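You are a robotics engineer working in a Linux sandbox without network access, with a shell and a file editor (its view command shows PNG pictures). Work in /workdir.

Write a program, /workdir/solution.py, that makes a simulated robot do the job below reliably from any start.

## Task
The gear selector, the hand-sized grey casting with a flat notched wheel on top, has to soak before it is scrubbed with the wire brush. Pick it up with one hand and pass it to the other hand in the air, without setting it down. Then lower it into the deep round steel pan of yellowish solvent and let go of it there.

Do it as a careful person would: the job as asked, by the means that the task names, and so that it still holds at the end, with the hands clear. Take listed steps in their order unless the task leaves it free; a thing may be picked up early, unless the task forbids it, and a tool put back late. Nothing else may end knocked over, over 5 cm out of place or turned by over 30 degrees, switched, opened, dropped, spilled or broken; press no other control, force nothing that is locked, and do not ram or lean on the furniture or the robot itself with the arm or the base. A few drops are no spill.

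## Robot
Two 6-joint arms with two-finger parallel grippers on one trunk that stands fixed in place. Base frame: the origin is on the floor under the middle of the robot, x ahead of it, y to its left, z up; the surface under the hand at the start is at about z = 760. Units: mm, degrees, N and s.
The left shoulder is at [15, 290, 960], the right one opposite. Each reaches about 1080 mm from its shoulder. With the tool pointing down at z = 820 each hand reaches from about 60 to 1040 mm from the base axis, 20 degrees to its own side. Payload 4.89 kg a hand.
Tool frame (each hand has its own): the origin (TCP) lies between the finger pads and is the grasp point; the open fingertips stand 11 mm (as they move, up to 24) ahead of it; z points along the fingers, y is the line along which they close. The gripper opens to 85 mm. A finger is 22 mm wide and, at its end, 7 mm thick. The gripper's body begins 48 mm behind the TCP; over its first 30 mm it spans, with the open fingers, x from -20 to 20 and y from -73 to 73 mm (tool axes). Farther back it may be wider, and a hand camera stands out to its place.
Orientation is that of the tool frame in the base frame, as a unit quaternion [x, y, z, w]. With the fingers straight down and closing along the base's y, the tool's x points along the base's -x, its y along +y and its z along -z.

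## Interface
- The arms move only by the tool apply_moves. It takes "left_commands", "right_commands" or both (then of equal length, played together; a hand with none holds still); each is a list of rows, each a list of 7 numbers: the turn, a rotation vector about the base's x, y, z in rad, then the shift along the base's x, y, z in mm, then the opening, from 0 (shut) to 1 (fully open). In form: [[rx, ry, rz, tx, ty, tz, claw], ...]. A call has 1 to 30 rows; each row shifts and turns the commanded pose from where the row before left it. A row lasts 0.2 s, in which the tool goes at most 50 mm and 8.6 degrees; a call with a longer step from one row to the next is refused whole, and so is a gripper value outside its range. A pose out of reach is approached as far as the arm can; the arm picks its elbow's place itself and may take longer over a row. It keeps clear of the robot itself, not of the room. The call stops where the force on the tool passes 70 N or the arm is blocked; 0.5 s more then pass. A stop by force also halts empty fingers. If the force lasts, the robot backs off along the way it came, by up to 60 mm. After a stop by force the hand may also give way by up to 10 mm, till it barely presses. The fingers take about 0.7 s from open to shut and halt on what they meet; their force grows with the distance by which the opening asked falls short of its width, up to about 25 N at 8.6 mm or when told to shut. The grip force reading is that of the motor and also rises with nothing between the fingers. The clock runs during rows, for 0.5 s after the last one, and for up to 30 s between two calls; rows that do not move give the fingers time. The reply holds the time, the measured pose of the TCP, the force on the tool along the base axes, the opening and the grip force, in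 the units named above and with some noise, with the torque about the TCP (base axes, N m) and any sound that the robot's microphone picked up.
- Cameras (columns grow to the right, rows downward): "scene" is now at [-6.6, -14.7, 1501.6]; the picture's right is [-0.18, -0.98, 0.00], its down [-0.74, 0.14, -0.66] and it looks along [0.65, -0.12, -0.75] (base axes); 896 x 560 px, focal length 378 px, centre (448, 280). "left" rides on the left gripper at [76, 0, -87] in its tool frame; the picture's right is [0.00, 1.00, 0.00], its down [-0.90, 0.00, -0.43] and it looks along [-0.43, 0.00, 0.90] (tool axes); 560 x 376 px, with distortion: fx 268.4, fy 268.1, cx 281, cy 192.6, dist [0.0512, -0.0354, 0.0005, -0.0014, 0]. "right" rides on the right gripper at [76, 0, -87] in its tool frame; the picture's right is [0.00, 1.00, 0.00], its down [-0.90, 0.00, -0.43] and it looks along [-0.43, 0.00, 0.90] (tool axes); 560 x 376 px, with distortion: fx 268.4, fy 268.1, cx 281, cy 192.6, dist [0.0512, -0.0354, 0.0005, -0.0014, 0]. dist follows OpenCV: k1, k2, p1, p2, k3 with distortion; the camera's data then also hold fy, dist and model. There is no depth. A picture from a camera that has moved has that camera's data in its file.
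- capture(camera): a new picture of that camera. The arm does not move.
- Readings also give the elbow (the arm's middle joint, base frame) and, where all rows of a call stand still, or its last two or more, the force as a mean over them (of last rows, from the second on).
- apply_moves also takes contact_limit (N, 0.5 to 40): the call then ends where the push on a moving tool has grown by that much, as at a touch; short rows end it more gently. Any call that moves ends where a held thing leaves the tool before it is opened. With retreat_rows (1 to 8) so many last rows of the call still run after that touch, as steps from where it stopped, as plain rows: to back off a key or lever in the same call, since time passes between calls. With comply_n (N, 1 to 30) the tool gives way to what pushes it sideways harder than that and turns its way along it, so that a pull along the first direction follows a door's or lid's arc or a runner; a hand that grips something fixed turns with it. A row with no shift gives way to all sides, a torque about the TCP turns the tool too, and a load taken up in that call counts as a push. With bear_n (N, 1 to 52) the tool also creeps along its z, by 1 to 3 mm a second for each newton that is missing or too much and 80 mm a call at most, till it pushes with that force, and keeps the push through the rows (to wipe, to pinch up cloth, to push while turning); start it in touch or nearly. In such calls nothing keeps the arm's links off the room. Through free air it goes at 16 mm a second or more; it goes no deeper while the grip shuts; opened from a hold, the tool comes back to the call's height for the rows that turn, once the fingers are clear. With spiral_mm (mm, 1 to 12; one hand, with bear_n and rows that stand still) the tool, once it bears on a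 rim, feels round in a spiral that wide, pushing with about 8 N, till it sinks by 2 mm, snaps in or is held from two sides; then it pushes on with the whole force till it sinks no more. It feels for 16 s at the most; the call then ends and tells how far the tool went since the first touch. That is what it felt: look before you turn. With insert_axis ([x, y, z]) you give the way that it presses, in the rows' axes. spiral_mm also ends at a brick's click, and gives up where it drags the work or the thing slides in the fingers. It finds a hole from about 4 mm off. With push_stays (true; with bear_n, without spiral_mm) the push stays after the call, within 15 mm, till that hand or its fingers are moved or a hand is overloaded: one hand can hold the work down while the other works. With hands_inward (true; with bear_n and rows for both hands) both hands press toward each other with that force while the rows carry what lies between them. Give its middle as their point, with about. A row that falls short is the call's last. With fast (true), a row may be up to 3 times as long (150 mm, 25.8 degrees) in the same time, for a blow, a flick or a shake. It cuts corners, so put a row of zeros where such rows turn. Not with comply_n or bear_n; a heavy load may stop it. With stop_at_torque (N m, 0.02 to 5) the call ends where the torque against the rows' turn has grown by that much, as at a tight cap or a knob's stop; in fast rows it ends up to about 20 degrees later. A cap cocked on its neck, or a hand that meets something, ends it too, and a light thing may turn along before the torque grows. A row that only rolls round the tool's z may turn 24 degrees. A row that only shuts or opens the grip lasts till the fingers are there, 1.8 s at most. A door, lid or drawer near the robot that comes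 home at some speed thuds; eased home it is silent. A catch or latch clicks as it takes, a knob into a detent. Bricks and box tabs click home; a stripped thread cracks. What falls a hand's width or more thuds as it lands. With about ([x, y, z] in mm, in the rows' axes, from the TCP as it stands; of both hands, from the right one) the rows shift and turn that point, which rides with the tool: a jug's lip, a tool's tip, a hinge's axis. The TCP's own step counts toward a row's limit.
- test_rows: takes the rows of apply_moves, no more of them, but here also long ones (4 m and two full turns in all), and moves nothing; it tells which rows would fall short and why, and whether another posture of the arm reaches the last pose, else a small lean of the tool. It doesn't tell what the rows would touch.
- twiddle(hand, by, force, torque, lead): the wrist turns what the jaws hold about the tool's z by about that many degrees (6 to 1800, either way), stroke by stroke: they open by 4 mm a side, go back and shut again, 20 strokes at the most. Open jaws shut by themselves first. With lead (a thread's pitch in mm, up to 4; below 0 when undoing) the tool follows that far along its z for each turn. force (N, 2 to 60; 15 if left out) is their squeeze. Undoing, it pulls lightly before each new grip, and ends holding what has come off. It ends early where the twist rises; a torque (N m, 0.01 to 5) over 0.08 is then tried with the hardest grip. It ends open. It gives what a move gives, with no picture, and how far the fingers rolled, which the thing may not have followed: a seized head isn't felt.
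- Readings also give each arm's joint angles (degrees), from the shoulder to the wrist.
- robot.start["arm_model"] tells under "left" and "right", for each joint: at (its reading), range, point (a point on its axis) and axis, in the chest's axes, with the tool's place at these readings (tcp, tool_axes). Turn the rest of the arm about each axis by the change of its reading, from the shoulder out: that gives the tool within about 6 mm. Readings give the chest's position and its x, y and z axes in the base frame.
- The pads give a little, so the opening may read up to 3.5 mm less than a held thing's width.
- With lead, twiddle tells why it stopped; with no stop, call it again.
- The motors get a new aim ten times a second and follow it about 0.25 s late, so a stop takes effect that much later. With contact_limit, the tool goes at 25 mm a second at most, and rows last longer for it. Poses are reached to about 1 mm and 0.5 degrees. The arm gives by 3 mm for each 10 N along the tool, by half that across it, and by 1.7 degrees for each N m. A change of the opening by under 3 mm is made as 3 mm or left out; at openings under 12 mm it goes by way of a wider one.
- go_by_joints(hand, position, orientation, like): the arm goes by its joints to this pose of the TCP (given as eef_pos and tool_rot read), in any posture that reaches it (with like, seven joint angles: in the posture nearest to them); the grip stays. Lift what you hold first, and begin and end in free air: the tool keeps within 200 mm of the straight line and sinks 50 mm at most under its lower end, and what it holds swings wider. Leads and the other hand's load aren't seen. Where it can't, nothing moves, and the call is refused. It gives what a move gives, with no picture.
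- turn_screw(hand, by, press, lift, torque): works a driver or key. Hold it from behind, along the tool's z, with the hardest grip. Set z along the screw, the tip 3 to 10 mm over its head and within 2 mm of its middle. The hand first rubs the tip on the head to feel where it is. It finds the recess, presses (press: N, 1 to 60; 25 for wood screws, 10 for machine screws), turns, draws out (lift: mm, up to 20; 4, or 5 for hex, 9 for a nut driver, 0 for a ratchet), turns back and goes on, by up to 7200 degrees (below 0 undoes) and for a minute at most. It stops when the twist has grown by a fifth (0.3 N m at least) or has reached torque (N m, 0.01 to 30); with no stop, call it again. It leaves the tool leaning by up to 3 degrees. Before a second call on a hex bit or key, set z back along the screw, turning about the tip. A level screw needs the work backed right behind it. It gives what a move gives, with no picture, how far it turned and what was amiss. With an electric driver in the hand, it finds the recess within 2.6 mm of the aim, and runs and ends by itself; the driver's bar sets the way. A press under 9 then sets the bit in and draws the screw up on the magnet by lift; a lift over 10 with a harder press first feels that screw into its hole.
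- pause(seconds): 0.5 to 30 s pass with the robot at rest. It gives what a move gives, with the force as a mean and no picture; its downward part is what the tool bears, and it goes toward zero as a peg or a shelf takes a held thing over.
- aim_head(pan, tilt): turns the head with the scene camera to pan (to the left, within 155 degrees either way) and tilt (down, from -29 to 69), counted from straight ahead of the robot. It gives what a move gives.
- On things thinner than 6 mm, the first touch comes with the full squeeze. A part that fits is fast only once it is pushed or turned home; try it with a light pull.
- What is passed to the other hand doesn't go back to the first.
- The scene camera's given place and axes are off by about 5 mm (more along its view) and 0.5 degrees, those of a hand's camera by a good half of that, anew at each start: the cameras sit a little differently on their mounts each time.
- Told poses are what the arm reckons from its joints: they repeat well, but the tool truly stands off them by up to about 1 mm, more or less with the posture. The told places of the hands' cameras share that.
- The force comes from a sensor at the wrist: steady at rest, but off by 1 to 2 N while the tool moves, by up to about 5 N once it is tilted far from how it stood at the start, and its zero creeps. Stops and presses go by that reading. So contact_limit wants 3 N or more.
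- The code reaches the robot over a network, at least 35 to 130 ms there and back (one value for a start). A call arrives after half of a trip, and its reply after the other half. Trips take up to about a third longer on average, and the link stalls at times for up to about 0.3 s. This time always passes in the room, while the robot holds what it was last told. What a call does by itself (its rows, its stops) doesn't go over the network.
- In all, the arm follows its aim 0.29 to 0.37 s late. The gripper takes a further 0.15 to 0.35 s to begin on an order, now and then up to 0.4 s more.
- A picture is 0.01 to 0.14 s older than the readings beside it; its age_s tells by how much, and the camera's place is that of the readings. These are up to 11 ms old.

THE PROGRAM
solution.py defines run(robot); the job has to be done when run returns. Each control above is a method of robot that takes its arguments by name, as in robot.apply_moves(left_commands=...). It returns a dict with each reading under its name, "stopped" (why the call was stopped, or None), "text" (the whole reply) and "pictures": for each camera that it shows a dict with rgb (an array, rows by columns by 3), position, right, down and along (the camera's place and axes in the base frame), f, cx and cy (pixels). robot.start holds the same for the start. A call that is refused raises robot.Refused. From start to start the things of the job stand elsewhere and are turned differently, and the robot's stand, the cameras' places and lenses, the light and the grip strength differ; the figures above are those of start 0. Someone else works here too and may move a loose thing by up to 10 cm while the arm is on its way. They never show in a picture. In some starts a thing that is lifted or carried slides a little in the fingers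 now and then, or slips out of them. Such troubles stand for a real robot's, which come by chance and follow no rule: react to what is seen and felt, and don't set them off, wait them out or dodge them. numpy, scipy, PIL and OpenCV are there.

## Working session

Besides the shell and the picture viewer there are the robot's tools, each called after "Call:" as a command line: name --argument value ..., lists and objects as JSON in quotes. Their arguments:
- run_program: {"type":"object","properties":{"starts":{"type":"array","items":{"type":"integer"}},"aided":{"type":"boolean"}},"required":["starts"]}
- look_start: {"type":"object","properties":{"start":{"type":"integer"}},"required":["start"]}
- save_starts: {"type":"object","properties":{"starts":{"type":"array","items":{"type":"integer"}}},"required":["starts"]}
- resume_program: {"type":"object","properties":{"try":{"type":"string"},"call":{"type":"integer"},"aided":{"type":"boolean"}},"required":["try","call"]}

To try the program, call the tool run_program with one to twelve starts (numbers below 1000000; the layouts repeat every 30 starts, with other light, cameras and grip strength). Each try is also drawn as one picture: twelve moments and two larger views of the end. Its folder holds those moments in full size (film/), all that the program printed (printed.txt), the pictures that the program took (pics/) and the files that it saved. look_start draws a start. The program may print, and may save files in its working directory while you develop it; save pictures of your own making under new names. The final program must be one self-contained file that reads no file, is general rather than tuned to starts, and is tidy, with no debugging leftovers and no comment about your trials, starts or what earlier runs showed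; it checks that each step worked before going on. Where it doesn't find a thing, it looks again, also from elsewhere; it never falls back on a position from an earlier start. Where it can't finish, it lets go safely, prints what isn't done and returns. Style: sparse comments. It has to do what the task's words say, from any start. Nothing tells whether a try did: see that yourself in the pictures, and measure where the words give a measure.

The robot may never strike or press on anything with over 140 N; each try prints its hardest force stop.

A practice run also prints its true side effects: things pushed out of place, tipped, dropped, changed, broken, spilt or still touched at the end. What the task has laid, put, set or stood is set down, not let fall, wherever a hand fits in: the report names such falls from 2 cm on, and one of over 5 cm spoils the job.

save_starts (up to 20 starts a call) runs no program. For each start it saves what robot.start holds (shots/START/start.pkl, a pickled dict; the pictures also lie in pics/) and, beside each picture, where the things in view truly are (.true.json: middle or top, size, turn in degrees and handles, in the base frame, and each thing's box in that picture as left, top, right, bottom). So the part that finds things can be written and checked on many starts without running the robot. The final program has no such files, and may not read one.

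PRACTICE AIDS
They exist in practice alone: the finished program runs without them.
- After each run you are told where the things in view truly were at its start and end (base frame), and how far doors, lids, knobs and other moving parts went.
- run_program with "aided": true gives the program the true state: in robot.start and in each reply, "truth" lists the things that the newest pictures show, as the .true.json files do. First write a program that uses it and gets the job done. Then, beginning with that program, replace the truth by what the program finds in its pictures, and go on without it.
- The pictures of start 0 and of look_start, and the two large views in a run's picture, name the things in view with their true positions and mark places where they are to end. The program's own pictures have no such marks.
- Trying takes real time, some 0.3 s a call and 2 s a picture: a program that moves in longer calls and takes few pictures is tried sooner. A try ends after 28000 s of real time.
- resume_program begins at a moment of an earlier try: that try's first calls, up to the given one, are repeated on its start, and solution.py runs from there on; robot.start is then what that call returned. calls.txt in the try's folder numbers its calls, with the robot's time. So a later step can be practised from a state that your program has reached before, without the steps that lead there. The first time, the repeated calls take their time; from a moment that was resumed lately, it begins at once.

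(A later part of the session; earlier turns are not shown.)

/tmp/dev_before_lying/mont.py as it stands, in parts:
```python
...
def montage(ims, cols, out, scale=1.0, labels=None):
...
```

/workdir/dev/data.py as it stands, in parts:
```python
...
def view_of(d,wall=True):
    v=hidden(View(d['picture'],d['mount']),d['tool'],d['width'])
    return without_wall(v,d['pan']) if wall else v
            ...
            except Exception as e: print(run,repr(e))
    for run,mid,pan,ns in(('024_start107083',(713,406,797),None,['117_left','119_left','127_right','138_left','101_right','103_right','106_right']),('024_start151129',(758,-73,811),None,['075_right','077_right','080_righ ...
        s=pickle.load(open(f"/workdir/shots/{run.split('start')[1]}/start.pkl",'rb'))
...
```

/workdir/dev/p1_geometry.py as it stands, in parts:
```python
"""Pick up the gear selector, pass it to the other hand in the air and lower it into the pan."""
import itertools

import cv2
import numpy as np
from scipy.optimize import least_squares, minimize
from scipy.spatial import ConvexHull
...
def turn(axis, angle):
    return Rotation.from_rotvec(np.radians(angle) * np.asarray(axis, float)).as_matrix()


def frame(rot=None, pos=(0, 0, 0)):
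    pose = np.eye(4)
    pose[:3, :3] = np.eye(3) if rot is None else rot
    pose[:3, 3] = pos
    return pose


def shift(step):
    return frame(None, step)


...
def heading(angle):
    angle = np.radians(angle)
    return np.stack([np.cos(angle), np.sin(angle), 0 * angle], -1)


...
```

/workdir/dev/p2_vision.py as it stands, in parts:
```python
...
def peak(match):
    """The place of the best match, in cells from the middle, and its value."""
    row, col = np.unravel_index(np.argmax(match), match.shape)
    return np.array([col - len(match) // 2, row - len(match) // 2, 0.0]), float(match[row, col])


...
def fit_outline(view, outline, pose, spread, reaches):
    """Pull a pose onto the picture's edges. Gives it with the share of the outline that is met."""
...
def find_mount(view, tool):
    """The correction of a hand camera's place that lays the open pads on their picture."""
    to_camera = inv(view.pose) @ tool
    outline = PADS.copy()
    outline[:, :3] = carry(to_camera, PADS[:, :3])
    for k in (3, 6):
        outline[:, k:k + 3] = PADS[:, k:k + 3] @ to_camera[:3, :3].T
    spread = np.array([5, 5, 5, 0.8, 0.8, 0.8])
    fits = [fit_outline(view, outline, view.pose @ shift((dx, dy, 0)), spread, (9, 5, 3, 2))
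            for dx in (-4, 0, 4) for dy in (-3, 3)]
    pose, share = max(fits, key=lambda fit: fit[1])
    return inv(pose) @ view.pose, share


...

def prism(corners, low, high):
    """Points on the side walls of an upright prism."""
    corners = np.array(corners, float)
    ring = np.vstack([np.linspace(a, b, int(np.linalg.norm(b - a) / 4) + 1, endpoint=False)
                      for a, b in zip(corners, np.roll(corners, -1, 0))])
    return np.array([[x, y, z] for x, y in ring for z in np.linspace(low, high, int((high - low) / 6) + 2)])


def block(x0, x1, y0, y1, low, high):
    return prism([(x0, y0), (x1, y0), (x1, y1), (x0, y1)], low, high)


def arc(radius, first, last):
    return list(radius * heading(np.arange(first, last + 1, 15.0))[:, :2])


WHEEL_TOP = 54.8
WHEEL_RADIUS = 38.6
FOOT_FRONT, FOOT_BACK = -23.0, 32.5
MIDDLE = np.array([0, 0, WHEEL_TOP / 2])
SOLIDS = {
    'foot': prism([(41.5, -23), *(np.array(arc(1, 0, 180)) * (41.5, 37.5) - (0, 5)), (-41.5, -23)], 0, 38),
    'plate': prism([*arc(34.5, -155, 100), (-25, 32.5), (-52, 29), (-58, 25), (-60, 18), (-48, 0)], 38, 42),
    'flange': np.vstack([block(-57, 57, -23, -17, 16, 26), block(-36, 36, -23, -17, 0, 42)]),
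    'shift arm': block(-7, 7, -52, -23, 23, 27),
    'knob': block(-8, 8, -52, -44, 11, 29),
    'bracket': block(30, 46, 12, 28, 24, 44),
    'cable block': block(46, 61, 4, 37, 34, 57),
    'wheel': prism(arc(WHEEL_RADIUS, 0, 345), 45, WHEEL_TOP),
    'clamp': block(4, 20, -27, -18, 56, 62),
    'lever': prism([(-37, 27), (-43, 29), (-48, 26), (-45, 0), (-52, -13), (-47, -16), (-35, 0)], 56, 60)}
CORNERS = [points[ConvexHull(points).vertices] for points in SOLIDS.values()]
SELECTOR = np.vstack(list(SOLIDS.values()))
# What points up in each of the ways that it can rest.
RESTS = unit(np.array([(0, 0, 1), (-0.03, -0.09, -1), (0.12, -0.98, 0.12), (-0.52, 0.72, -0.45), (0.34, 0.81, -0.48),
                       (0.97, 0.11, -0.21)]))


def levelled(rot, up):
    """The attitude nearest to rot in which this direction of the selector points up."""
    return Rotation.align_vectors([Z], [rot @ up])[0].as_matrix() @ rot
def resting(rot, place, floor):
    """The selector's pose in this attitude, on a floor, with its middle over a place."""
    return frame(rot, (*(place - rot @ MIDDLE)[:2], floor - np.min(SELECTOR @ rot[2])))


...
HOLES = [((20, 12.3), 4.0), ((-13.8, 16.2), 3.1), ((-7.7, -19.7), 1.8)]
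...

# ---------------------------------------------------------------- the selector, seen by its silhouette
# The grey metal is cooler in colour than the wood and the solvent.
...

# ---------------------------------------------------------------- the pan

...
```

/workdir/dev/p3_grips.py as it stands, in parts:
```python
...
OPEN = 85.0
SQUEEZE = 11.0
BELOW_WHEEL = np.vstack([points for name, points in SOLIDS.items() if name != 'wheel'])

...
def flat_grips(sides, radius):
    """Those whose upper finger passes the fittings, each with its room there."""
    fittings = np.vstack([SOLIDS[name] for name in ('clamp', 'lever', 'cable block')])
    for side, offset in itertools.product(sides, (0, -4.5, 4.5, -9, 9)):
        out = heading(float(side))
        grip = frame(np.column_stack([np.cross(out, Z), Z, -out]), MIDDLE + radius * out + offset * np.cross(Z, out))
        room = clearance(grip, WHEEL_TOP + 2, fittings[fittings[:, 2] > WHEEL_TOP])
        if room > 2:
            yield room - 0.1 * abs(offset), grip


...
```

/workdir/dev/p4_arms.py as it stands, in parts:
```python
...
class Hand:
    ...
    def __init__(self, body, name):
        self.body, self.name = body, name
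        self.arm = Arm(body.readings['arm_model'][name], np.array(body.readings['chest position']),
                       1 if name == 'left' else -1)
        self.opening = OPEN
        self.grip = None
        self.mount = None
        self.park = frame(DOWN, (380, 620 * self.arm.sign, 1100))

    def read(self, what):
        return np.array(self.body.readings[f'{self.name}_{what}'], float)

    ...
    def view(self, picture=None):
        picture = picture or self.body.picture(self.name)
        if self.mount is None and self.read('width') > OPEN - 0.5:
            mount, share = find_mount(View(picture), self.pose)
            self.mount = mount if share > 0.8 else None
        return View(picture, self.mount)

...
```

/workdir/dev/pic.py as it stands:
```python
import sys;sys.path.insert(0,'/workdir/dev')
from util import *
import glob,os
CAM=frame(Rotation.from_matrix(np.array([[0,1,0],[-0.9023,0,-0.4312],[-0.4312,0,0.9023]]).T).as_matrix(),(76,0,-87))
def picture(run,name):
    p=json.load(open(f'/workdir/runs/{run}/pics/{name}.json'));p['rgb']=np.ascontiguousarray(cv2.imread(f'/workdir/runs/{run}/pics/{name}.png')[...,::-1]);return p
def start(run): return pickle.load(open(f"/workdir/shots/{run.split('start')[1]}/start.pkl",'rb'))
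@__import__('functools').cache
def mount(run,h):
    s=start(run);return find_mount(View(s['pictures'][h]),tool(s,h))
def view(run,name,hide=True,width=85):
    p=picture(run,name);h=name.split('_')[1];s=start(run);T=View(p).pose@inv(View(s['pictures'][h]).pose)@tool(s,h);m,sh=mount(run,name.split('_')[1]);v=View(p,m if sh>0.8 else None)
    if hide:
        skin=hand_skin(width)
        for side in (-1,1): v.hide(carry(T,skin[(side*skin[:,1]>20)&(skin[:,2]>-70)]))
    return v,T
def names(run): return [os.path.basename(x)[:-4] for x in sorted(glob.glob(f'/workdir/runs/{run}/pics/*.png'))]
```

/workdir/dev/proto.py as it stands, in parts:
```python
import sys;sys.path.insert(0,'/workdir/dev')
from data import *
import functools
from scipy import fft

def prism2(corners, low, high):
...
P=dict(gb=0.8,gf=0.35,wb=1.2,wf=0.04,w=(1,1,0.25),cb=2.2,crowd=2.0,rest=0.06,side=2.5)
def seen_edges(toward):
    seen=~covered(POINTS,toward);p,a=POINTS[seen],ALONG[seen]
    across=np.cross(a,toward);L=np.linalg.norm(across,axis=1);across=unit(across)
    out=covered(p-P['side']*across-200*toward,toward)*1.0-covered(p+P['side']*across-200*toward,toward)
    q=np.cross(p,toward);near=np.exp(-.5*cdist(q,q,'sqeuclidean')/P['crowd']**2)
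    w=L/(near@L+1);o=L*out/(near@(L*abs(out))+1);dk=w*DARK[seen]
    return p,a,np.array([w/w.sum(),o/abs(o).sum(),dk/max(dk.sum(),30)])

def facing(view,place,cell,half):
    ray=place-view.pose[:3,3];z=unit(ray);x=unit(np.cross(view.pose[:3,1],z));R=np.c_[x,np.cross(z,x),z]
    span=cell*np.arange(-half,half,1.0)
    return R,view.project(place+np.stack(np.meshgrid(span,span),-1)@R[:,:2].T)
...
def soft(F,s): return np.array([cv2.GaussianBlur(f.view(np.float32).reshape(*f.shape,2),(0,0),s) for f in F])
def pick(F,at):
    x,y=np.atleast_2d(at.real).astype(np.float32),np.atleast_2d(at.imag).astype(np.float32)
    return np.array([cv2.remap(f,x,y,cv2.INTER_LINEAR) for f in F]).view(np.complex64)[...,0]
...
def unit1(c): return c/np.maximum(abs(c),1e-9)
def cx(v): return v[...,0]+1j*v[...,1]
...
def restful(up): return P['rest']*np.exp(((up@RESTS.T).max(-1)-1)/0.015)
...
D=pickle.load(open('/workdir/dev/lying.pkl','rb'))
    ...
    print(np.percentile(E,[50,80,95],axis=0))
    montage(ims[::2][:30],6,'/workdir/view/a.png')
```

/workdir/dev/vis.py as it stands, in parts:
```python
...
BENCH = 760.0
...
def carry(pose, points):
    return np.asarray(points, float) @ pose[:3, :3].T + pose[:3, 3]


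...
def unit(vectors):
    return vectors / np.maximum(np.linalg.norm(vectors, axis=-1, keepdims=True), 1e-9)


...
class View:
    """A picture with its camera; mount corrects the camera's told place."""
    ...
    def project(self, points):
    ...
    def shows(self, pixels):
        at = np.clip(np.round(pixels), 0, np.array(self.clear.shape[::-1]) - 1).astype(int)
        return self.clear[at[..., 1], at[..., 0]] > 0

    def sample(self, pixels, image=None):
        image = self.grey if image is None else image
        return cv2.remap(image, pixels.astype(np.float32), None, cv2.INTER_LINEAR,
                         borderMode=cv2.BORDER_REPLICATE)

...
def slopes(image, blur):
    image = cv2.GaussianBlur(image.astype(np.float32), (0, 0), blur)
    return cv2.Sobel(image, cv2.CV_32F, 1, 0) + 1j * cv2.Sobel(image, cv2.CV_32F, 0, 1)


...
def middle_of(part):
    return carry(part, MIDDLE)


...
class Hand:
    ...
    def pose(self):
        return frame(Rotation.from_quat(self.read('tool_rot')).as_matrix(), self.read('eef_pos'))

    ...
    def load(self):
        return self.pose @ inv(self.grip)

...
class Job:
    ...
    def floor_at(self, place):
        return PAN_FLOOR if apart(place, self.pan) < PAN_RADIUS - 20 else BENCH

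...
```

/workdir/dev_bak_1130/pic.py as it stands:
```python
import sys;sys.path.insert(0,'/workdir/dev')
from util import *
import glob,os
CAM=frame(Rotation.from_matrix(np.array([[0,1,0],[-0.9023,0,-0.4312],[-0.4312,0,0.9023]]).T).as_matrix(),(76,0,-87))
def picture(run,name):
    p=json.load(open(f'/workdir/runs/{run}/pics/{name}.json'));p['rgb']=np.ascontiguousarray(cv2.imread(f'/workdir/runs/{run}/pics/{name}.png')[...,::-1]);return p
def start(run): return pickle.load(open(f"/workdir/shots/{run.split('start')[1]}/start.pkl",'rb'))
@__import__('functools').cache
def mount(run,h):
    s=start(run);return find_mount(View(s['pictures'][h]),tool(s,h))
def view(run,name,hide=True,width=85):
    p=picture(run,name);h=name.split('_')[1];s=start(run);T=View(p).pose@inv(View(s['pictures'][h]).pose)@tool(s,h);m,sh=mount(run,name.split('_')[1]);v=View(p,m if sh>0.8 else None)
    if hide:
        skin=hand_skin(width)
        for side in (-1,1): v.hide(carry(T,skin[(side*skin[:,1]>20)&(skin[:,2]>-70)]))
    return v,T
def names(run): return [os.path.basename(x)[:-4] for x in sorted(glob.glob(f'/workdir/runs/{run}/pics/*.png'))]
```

```bash
cd /workdir && cat > /tmp/ft.py <<'E'
import sys;sys.path.insert(0,'/workdir/dev')
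from proto import *
H=pickle.load(open('/tmp/hy0.pkl','rb'))+pickle.load(open('/tmp/hy1.pkl','rb'));H.sort(key=lambda h:h[0])
rows=[];last=None
for k,y,T in H:
    if k!=last: v=view_of(D[k]);last=k
    eye=v.pose[:3,3];place=middle_of(T);dist=np.linalg.norm(place-eye);R,px=facing(v,place,1.0,100)
    shown=cv2.erode(np.uint8(v.shows(px)),None,iterations=2)
    flat=lambda pts:(lambda q:cx(q)*dist/q[:,2]+100+100j)((pts-eye)@R)
    p,a,w=seen_edges(unit(eye-place)@T[:3,:3]);xy=flat(carry(T,p));n=1j*unit1(flat(carry(T,p+a))-xy)
    G=np.log(v.sample(px));W=v.sample(px,v.warmth)
    def at(f): return pick(soft(np.array([f*shown],np.complex64),0.7),xy)[0,0]*np.conj(n)
    g=at(slopes(G,0.8));ww=at(slopes(W,1.2));w2=at(slopes(W,2.0))
    g0=slopes(G,0.8);o={f:at(g0*g0/(abs(g0)**2+f*f))*np.conj(n) for f in(0.15,0.35)}
    w0=slopes(W,1.2);w1={f:at(w0/np.hypot(abs(w0),f)) for f in(0.015,0.04)}
    sh=shown[np.clip(xy.imag,0,199).astype(int),np.clip(xy.real,0,199).astype(int)]
    rows.append(dict(k=k,y=y,T=T,w=w,n=n,g=g,ww=ww,w2=w2,o=o,w1=w1,dk=at(g0/np.hypot(abs(g0),.35)),sh=sh,xy=xy,dist=dist))
pickle.dump(rows,open('/tmp/ft.pkl','wb'))
E
OMP_NUM_THREADS=1 python /tmp/ft.py; cat > /tmp/ev.py <<'E'
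import sys;sys.path.insert(0,'/workdir/dev')
from proto import *
rows=pickle.load(open('/tmp/ft.pkl','rb'))
def feats(r):
    w,n=r['w'],r['n'];f={}
    ws=w/np.maximum(abs(w)@r['sh']/(abs(w).sum(1)+1e-9),0.92)[:,None]
    for t in(0.15,0.35):
        s=r['o'][t].real;f[f'o{t}']=ws[0]@s
        lobes=np.array([(1+(n*n*np.exp(-1j*a)).real)**2 for a in np.arange(0,6.28,.785)])
        f[f'omin{t}']=((lobes@(ws[0]*s))/(lobes@w[0])).min()
        f[f'oin{t}']=(ws[0]*(w[1]==0))@s/(w[0]*(w[1]==0)).sum()
    for t in(0.015,0.04):
        s=r['w1'][t].real;f[f'w{t}']=ws[1]@s
        lobes=np.array([(1+(n*np.sign(w[1])*np.exp(-1j*a)).real)**3 for a in np.arange(0,6.28,.785)])
        f[f'wmin{t}']=((lobes@(ws[1]*s))/(lobes@abs(w[1]))).min()
    f['dark']=ws[2]@r['dk'].real;f['rest']=restful(r['T'][2,:3])/P['rest']
    return f
F=[feats(r) for r in rows];keys=list(F[0]);A=np.array([[f[k] for k in keys] for f in F]);y=np.array([r['y'] for r in rows])
vis=np.array([r['w'][0]@r['sh'] for r in rows]);keep=(y==0)|(vis>0.85)
A,y,rows=A[keep],y[keep],[r for r,k in zip(rows,keep) if k]
print(len(y),y.sum())
for j,k in enumerate(keys): print(k,np.percentile(A[y==1,j],[0,2,10,50]).round(2),np.percentile(A[y==0,j],[50,90,99,100]).round(2))
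def fit(ks):
    B=A[:,[keys.index(k) for k in ks]]
    def c(x):
        m=(B@x[:-1]+x[-1])*(2*y-1);return np.logaddexp(0,-m).sum()+0.002*x[:-1]@x[:-1]
    r=minimize(c,np.zeros(len(ks)+1));x=r.x;s=B@x[:-1]/x[0]
    print(ks,f'{r.fun:.1f}',(x/x[0]).round(2),'true',np.sort(s[y==1])[:7].round(2),np.median(s[y==1]).round(2),'wrong',np.sort(s[y==0])[::-1][:5].round(2),[D[rows[i]['k']]['name'][4:] for i in np.where(y==1)[0][np.argsort(s[y==1])[:3]]])
for ks in(['o0.35','w0.04','dark','rest'],['o0.15','w0.015','dark','rest'],['o0.15','w0.04','dark','rest'],['omin0.35','w0.04','dark','rest'],['omin0.15','w0.015','dark','rest'],['omin0.15','wmin0.015','dark','rest'],['o0.15','wmin0.015','dark','rest'],['omin0.15','wmin0.04','dark'],keys): fit(ks)
E
OMP_NUM_THREADS=1 python /tmp/ev.py
```

```text
1482 190
o0.15 [0.35 0.37 0.4  0.46] [0.24 0.35 0.46 0.5 ]
omin0.15 [0.24 0.27 0.31 0.37] [0.01 0.17 0.27 0.32]
oin0.15 [0.3  0.32 0.35 0.43] [0.26 0.41 0.58 0.64]
o0.35 [0.28 0.3  0.32 0.38] [0.18 0.27 0.37 0.41]
omin0.35 [0.2  0.21 0.25 0.32] [0.02 0.14 0.21 0.28]
oin0.35 [0.25 0.27 0.29 0.37] [0.2  0.32 0.44 0.52]
w0.015 [0.22 0.55 0.68 0.81] [0.4  0.55 0.64 0.66]
wmin0.015 [0.01 0.29 0.55 0.74] [0.16 0.37 0.49 0.58]
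w0.04 [0.18 0.53 0.63 0.76] [0.35 0.49 0.57 0.6 ]
wmin0.04 [0.02 0.25 0.53 0.7 ] [0.13 0.31 0.41 0.53]
dark [-0.03  0.06  0.16  0.2 ] [0.   0.14 0.33 0.43]
rest [0.   0.44 0.8  0.95] [0.   0.92 1.   1.  ]
['o0.35', 'w0.04', 'dark', 'rest'] 3.8 [ 1.    1.07  0.73  0.26 -1.19] true [1.24 1.31 1.34 1.35 1.36 1.38 1.38] 1.62 wrong [1.04 1.02 1.02 1.01 1.  ] ['start11:32l', 'start107083:127_right', 'start1:1l']
['o0.15', 'w0.015', 'dark', 'rest'] 4.0 [ 1.    1.01  0.74  0.26 -1.28] true [1.31 1.38 1.43 1.43 1.45 1.45 1.47] 1.68 wrong [1.14 1.14 1.14 1.13 1.13] ['start11:32l', 'start107083:127_right', 'start1:1l']
['o0.15', 'w0.04', 'dark', 'rest'] 3.6 [ 1.    1.12  0.8   0.27 -1.3 ] true [1.35 1.42 1.46 1.47 1.49 1.5  1.5 ] 1.75 wrong [1.16 1.12 1.11 1.11 1.1 ] ['start11:32l', 'start107083:127_right', 'start1:1l']
['omin0.35', 'w0.04', 'dark', 'rest'] 3.4 [ 1.    0.97  0.69  0.23 -1.01] true [1.08 1.12 1.13 1.17 1.19 1.19 1.19] 1.42 wrong [0.86 0.83 0.83 0.81 0.81] ['start11:32l', 'start151129:075_right', 'start11:26l']
['omin0.15', 'w0.015', 'dark', 'rest'] 3.3 [ 1.    0.81  0.61  0.21 -0.98] true [1.04 1.08 1.12 1.15 1.15 1.16 1.17] 1.35 wrong [0.85 0.84 0.82 0.82 0.8 ] ['start11:32l', 'start151129:075_right', 'start11:26l']
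['omin0.15', 'wmin0.015', 'dark', 'rest'] 3.4 [ 1.    0.74  0.8   0.18 -0.85] true [0.9  0.91 1.01 1.02 1.03 1.04 1.05] 1.27 wrong [0.73 0.71 0.7  0.69 0.66] ['start151129:075_right', 'start11:32l', 'start11:26l']
['o0.15', 'wmin0.015', 'dark', 'rest'] 3.6 [ 1.    0.9   0.82  0.2  -1.06] true [1.09 1.17 1.22 1.23 1.26 1.26 1.27] 1.49 wrong [0.98 0.96 0.88 0.88 0.87] ['start11:32l', 'start151129:075_right', 'start1:68l']
['omin0.15', 'wmin0.04', 'dark'] 4.0 [ 1.    0.96  0.73 -0.79] true [0.81 0.89 0.89 0.97 0.98 0.98 0.99] 1.22 wrong [0.67 0.66 0.66 0.65 0.65] ['start11:32l', 'start151129:075_right', 'start11:26l']
['o0.15', 'omin0.15', 'oin0.15', 'o0.35', 'omin0.35', 'oin0.35', 'w0.015', 'wmin0.015', 'w0.04', 'wmin0.04', 'dark', 'rest'] 1.3 [ 1.    1.09  0.9   0.81  0.83  0.76  0.76  0.71  0.99  0.86  1.9   0.63 -3.97] true [4.43 4.43 4.59 4.72 4.75 4.79 4.84] 5.58 wrong [3.28 3.25 3.21 3.15 3.14] ['start151129:075_right', 'start11:32l', 'start107083:127_right']
```

```bash
cd /workdir && python - <<'E'
import sys;sys.path.insert(0,'/workdir/dev')
from pic import *
ims=[]
for run in('024_start107083','024_start151129'):
    v=View(picture(run,'005_scene'));xs=np.arange(1200,200,-1.5);ys=np.arange(750,-750,-1.5)
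    Yg,Xg=np.meshgrid(ys,xs);im=cv2.remap(v.rgb[...,::-1].copy(),v.project(np.dstack([Xg,Yg,0*Xg+BENCH])).astype(np.float32),None,cv2.INTER_CUBIC)
    for x in range(300,1200,100): cv2.putText(im,str(x),(2,int((1200-x)/1.5)),0,.4,(0,255,255));cv2.line(im,(30,int((1200-x)/1.5)),(45,int((1200-x)/1.5)),(0,255,255))
    for y in range(-600,700,200): cv2.putText(im,str(y),(int((750-y)/1.5),660),0,.4,(0,255,255))
    n={'024_start107083':'086_left','024_start151129':'061_left'}[run];T=view(run,n)[1];print(run,T[:3,3].round())
    cv2.circle(im,(int((750-T[1,3])/1.5),int((1200-T[0,3])/1.5)),6,(0,0,255),2)
    e={'024_start107083':(713,406),'024_start151129':(758,-73)}[run];cv2.circle(im,(int((750-e[1])/1.5),int((1200-e[0])/1.5)),6,(0,255,0),2)
    ims.append(im)
montage(ims,1,'view/a.png')
E
```

```text
024_start107083 [692. 130. 956.]
024_start151129 [641. 121. 954.]
```

View /workdir/view/a.png

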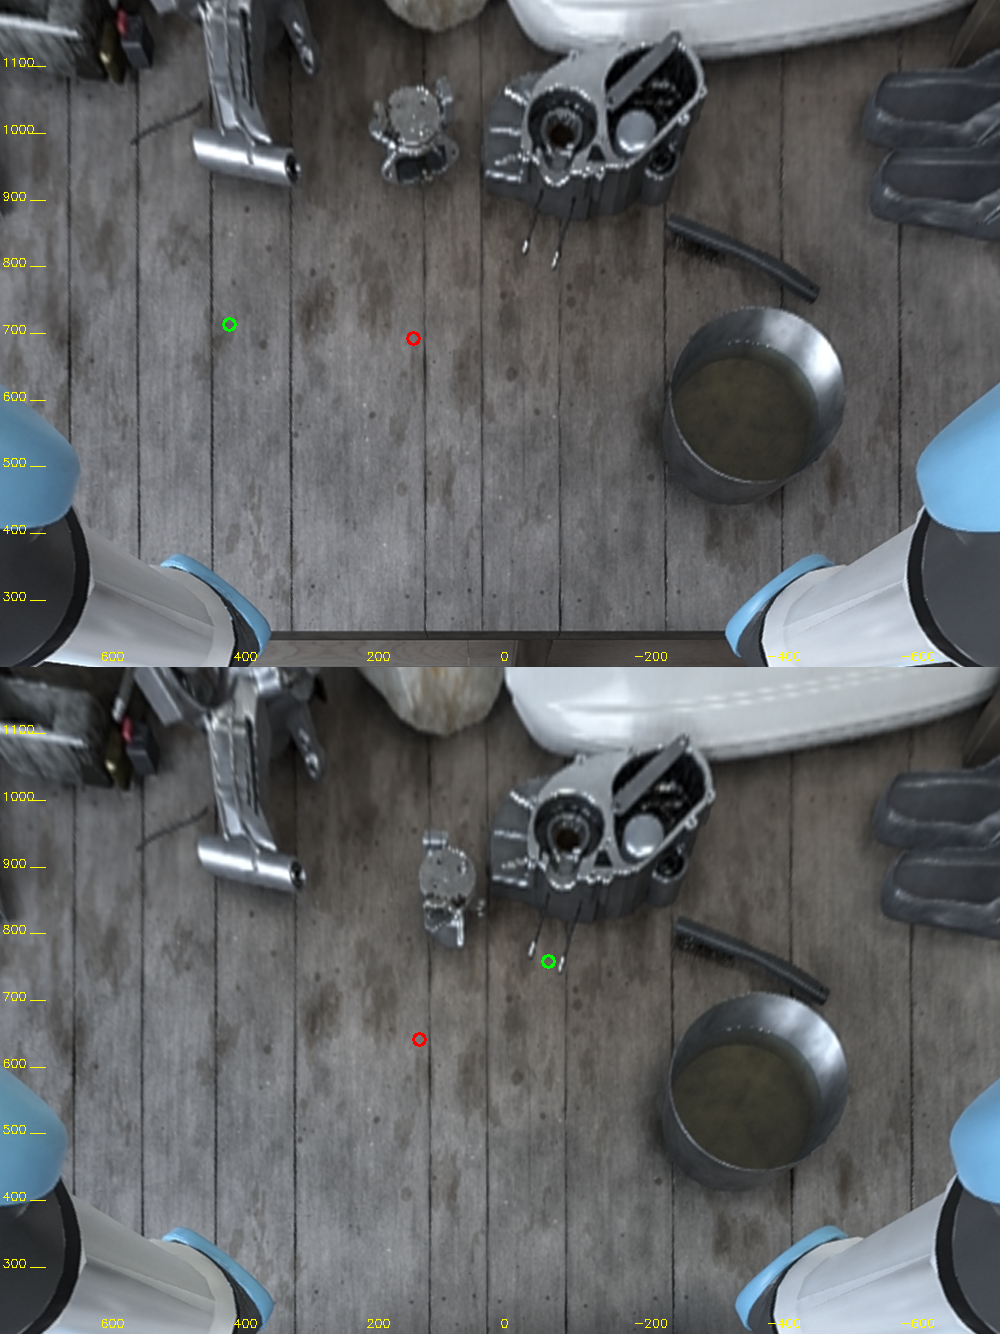

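```bash
cd /workdir && python - <<'E'
import re
p=open('dev/p2_vision.py').read()

p=p.replace('''    spread = np.array([5, 5, 5, 0.8, 0.8, 0.8])
    fits = [fit_outline(view, outline, view.pose @ shift((dx, dy, 0)), spread, (9, 5, 3, 2))
            for dx in (-4, 0, 4) for dy in (-3, 3)]
''','''    spread = np.array([5, 5, 8, 0.8, 0.8, 0.8])
    fits = [fit_outline(view, outline, view.pose @ shift(step), spread, (9, 5, 3, 2))
            for step in itertools.product((0, -5, 5), (0, -5, 5), (0, -10, 10))]
''')

a=p.index("def prism(corners, low, high):");b=p.index("# What points up in each")
p=p[:a]+'''def prism(corners, low, high):
    """The two rings of corners of an upright prism."""
    return np.array([[(x, y, z) for x, y in corners] for z in (low, high)], float)


def block(x0, x1, y0, y1, low, high):
    return prism([(x0, y0), (x1, y0), (x1, y1), (x0, y1)], low, high)


def on_edge(corners, front, rear):
    """A prism along y, from the half of its outline at positive x."""
    return prism(corners + [(-x, z) for x, z in corners[::-1]], front, rear)[..., [0, 2, 1]]


def arc(radius, first, last, step=15.0):
    return list(radius * heading(np.arange(first, last + 1, step))[:, :2])


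def sides(ring):
    return list(zip(ring, np.roll(ring, -1, 0)))


def dotted(a, b, spacing):
    return np.linspace(a, b, int(np.linalg.norm(b - a) / spacing) + 2)


WHEEL_TOP = 54.8
WHEEL_RADIUS = 38.6
FOOT_FRONT, FOOT_BACK = -23.0, 32.5
MIDDLE = np.array([0, 0, WHEEL_TOP / 2])
DISC = arc(WHEEL_RADIUS, -135, 135) + arc(33, 150, 210)
SOLIDS = {
    'foot': prism([(41.5, -22.5), *(np.array(arc(1, 0, 180)) * (41.5, 37.5) - (0, 5)), (-41.5, -22.5)], 0, 38),
    'plate': prism([*arc(34.5, -155, 100), (-25, 32.5), (-52, 29), (-58, 25), (-60, 18), (-48, 0)], 38, 42),
    'flange': on_edge([(33, 0.5), (55, 11.5), (58, 16), (58, 22), (55, 26.5), (33, 41)], FOOT_FRONT, -17),
    'shift arm': block(-7, 7, -46, -23, 18, 22),
    'knob': block(-9, 9, -52, -44, 9, 18),
    'bracket': block(30, 47, 12, 30, 24, 44),
    'cable block': block(46, 61, 4, 37, 34, 57),
    'lower wheel': prism(DISC, 44.5, 47.5),
    'upper wheel': prism(DISC, 52, WHEEL_TOP),
    'clamp': block(4, 20, -27, -18, 56, 62),
    'lever': prism([(-37, 27), (-43, 29), (-48, 26), (-45, 0), (-52, -13), (-47, -16), (-35, 0)], 56, 60)}
WALLS = {name: np.vstack([dotted(*side, 4)[1:] for ring in dotted(*solid, 6 * np.sqrt(len(solid[0])))
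                          for side in sides(ring)]) for name, solid in SOLIDS.items()}
SELECTOR = np.vstack(list(WALLS.values()))
'''+p[b:]
p=p.replace("(0.12, -0.98, 0.12)","(0.06, -0.99, 0.11)")

a=p.index("# ---------------------------------------------------------------- the selector, seen by its silhouette");b=p.index("# ---------------------------------------------------------------- the pan")
p=p[:a]+'''# ---------------------------------------------------------------- the selector, seen by its edges
# Three cues count: edges of any shade, a cooler colour within the silhouette, darkness within the openings.

CUE_WEIGHTS = np.array([[1], [1], [0.65]])
CUE_ORDERS = np.array([[2], [1], [1]])
CELL = 3.0
FACES = [np.unique(ConvexHull(np.vstack(solid)).equations.round(3), axis=0) for solid in SOLIDS.values()]
OPENINGS = [on_edge([(35.5, 4), (38.5, 7), (38.5, 29), (35.5, 32)], FOOT_FRONT, 0)[0],
            *[on_edge(arc(3.5, -60, 60, 60), FOOT_FRONT, 0)[0] + (x, 0, 19) for x in (-50, 50)],
            *[prism(np.add(arc(radius, 0, 315, 45), at), WHEEL_TOP, 0)[0] for at, radius in HOLES[:2]]]


def edge_pieces():
    """A row for each 3 mm of the selector's edges: its middle, its run, and 1 round an opening."""
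    lines = [(*side, 1) for ring in OPENINGS for side in sides(ring)]
    for low, high in SOLIDS.values():
        run = unit(np.roll(low, -1, 0) - low)
        sharp = np.sum(run * np.roll(run, 1, 0), 1) < 0.6
        lines += [(*side, 0) for side in [*sides(low), *sides(high), *zip(low[sharp], high[sharp])]]
    return np.array([[*(p + q) / 2, *(q - p), dark] for a, b, dark in lines for p, q in sides(dotted(a, b, 3))[:-1]])


PIECES = edge_pieces()


def screened(points, toward):
    """Whether the selector is in the way, from each point along a direction."""
    hit = np.zeros(len(points), bool)
    for faces in FACES:
        rate = faces[:, :3] @ toward + 1e-6
        reach = -(points @ faces[:, :3].T + faces[:, 3] + 0.3) / rate
        hit |= np.maximum(reach[:, rate < 0].max(1), 0) < reach[:, rate > 0].min(1)
    return hit


def edges_from(toward):
    """The pieces of edge seen from a direction, and their weights for each cue; crowded ones count less."""
    points, run, dark = np.split(PIECES[~screened(PIECES[:, :3], toward)], [3, 6], 1)
    across, flat = np.cross(run, toward), np.cross(points, toward)
    length, crowd = np.linalg.norm(across, axis=1), np.exp(-cdist(flat, flat, 'sqeuclidean') / 8)
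    outer = length * sum(-s * screened(points + 2.5 * s * unit(across) - 200 * toward, toward) for s in (-1, 1))
    plain, outer = length / (crowd @ length + 1), outer / (crowd @ abs(outer) + 1)
    weights = np.array([plain, outer, plain * dark[:, 0]])
    return points, run, CUE_WEIGHTS * weights / np.maximum(abs(weights).sum(1, keepdims=True), 30)


def restfulness(up):
    return 0.15 * np.exp((np.max(up @ RESTS.T, -1) - 1) / 0.015)


class Patch:
    """The cues round a place, square to the line of sight. Spots on it are complex numbers, in mm."""

    def __init__(self, view, place, half, blur):
        self.eye, self.place, self.half = view.pose[:3, 3], place, half
        self.axes = Rotation.align_vectors([place - self.eye], [Z])[0].as_matrix()
        pixels = view.project(place + np.dstack(np.meshgrid(*[np.arange(-half, half)] * 2)) @ self.axes[:, :2].T)
        shown = cv2.erode(np.float32(view.shows(pixels)), None, iterations=2)
        shade, colour = slopes(np.log(view.sample(pixels)), 0.8), slopes(view.sample(pixels, view.warmth), 1.2)
        shade, colour = shade / np.hypot(abs(shade), 0.35), colour / np.hypot(abs(colour), 0.04)
        self.layers = [cv2.GaussianBlur(np.dstack([cue.real, cue.imag]) * shown[..., None], (0, 0), blur)
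                       for cue in (shade ** 2, colour, shade, np.ones_like(shade))]

    def spots(self, points):
        rays = (points - self.eye) @ self.axes
        return (rays[:, 0] + 1j * rays[:, 1]) / rays[:, 2] * np.linalg.norm(self.place - self.eye)

    def cues(self, spots):
        """The three cues at these spots, and how far they are shown."""
        where = np.float32(np.dstack([spots.real, spots.imag]) + self.half)
        found = np.array([cv2.remap(layer, where, None, cv2.INTER_LINEAR) for layer in self.layers])
        found = found.view(np.complex64).reshape(4, *spots.shape)
        return found[:3], found[3].real


@functools.cache
def edge_patterns():
    """The selector from all sides: its attitudes in a patch's axes, and the spectra of their cues."""
    attitudes, patterns = [], np.zeros((220, 3, 80, 80), np.complex64)
    for k, pattern in enumerate(patterns):
        rot = turn(X, np.degrees(np.arccos((2 * k + 1) / len(patterns) - 1))) @ turn(Z, 137.5 * k)
        points, run, weights = edges_from(-rot[2])
        col, row = np.round(rot[:2] @ (points - MIDDLE).T / CELL).astype(int)
        np.add.at(pattern, (slice(None), row, col), weights * (1j * np.sign(run @ (rot[0] + 1j * rot[1]))) ** CUE_ORDERS)
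        attitudes.append(rot)
    return np.array(attitudes), np.conj(fft2(patterns))


def guesses_at(view, place):
    """The likeliest poses of the selector, in any attitude, within 50 mm of a place."""
    patch, span = Patch(view, place, 170, 2.2), CELL * np.arange(-40, 40)
    (attitudes, patterns), guesses = edge_patterns(), []
    for roll in range(0, 360, 12):
        spin, axes = np.exp(1j * np.radians(roll)), patch.axes @ turn(Z, roll)
        cues = patch.cues(spin * np.add.outer(1j * span, span))[0] / np.complex64(spin ** CUE_ORDERS[..., None])
        match = ifft2(sum(patterns[:, k] * spectrum for k, spectrum in enumerate(fft2(cues)))).real[:, 23:58, 23:58]
        for k in np.argsort(-match.max((1, 2)) - restfulness(axes[2] @ attitudes))[:4]:
            (step, value), rot = peak(match[k]), axes @ attitudes[k]
            guesses.append((value + restfulness(rot[2]), frame(rot, place + CELL * axes @ step - rot @ MIDDLE)))
    return [part for _, part in sorted(guesses, key=lambda guess: -guess[0])[:6]]


def grounded(rot, sighted, eye, floor):
    """The selector's pose in this attitude, on a floor, with its middle on the line from the eye through a point."""
    height = floor - np.min(SELECTOR @ rot[2]) + rot[2] @ MIDDLE
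    return resting(rot, eye + (sighted - eye) * (height - eye[2]) / (sighted[2] - eye[2]), floor)


def fit_edges(view, part, floor, free=5, least_shown=0.92):
    """Pull a pose onto the cues; with 3 free steps it keeps its tilt. Gives it with how well they are met."""
    for blur, size in ((2.0, 3.0), (0.7, 1.2)):
        patch = Patch(view, middle_of(part), 100, blur)
        points, run, weights = edges_from(unit(patch.eye - patch.place) @ part[:3, :3])
        shown = patch.cues(patch.spots(carry(part, points)))[1]
        weights /= max(weights[0] @ shown, least_shown)

        def posed(step):
            step = np.r_[step, 0, 0]
            rot = turn(step[[3, 4, 2]], 1.3) @ part[:3, :3]
            return grounded(rot, patch.place + patch.axes[:, :2] @ step[:2], patch.eye, floor)

        def cost(step):
            pose = posed(step)
            spots = patch.spots(carry(pose, points))
            normals = 1j * np.sign(patch.spots(carry(pose, points + run)) - spots)
            return -np.vdot(weights * normals ** CUE_ORDERS, patch.cues(spots)[0]).real - restfulness(pose[2, :3])

        fit = minimize(cost, np.zeros(free), method='Nelder-Mead',
                       options={'initial_simplex': size * (np.eye(free + 1, free) - 0.2), 'xatol': 0.25, 'fatol': 0.003})
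        part = posed(fit.x)
    return part, -fit.fun


def lying_in(view, near, half, floor_at):
    """The pose of the selector, any way up, within half mm of a place; or None."""
    fits = [(None, 1.0)]
    for step in sorted(itertools.product(range(50 - half, half, 100), repeat=2), key=np.linalg.norm):
        guesses = guesses_at(view, np.array([*near[:2] + step, BENCH + 33]))
        fits += [fit_edges(view, guess, floor_at(middle_of(guess))) for guess in guesses]
        if max(match for _, match in fits) > 1.3:
            break
    return max(fits, key=lambda fit: fit[1])[0]


'''+p[b:]
open('dev/p2_vision.py','w').write(p)

p=open('dev/p1_geometry.py').read()
p=p.replace("import itertools\n","import functools\nimport itertools\n").replace("from scipy.optimize","from scipy.fft import fft2, ifft2\nfrom scipy.optimize")
open('dev/p1_geometry.py','w').write(p)

p=open('dev/p3_grips.py').read()
p=p.replace("for name, points in SOLIDS.items() if name != 'wheel'])","for name, points in WALLS.items() if 'wheel' not in name])").replace("np.vstack([SOLIDS[name] for name in ('clamp'","np.vstack([WALLS[name] for name in ('clamp'")
open('dev/p3_grips.py','w').write(p)

p=open('dev/p4_arms.py').read()
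p=p.replace("        self.mount = None\n","        self.mount, self.mount_share = None, 0.6\n")
p=p.replace('''        if self.mount is None and self.read('width') > OPEN - 0.5:
            mount, share = find_mount(View(picture), self.pose)
            self.mount = mount if share > 0.8 else None
''','''        if self.mount_share < 0.85 and self.read('width') > OPEN - 0.5:
            mount, share = find_mount(View(picture), self.pose)
            if share > self.mount_share:
                self.mount, self.mount_share = mount, share
''')
open('dev/p4_arms.py','w').write(p)
E
./build.sh; python -c "import numpy,scipy;print(numpy.__version__,scipy.__version__)"; grep -n "circle_match\|def correlate\|def peak\|peak(" dev/p*.py
```

```text
1307 solution.py
2.3.5 1.16.1
dev/p2_vision.py:59:def correlate(image, pattern):
dev/p2_vision.py:65:def peak(match):
dev/p2_vision.py:71:def circle_match(edges, shown, radius, width, order, least_shown):
dev/p2_vision.py:399:            (step, value), rot = peak(match[k]), axes @ attitudes[k]
dev/p2_vision.py:460:    rim = circle_match(*view.edges(np.log(view.grey), middle, span, 0.8, 0.14), PAN_RADIUS / 2, 1.2, 2, least_shown)
dev/p2_vision.py:461:    solvent = circle_match(*view.edges(view.warmth, (*middle[:2], SOLVENT_LEVEL), span, 1.5, 0.1),
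dev/p2_vision.py:463:    step, match = peak(rim + 2 * solvent)
```

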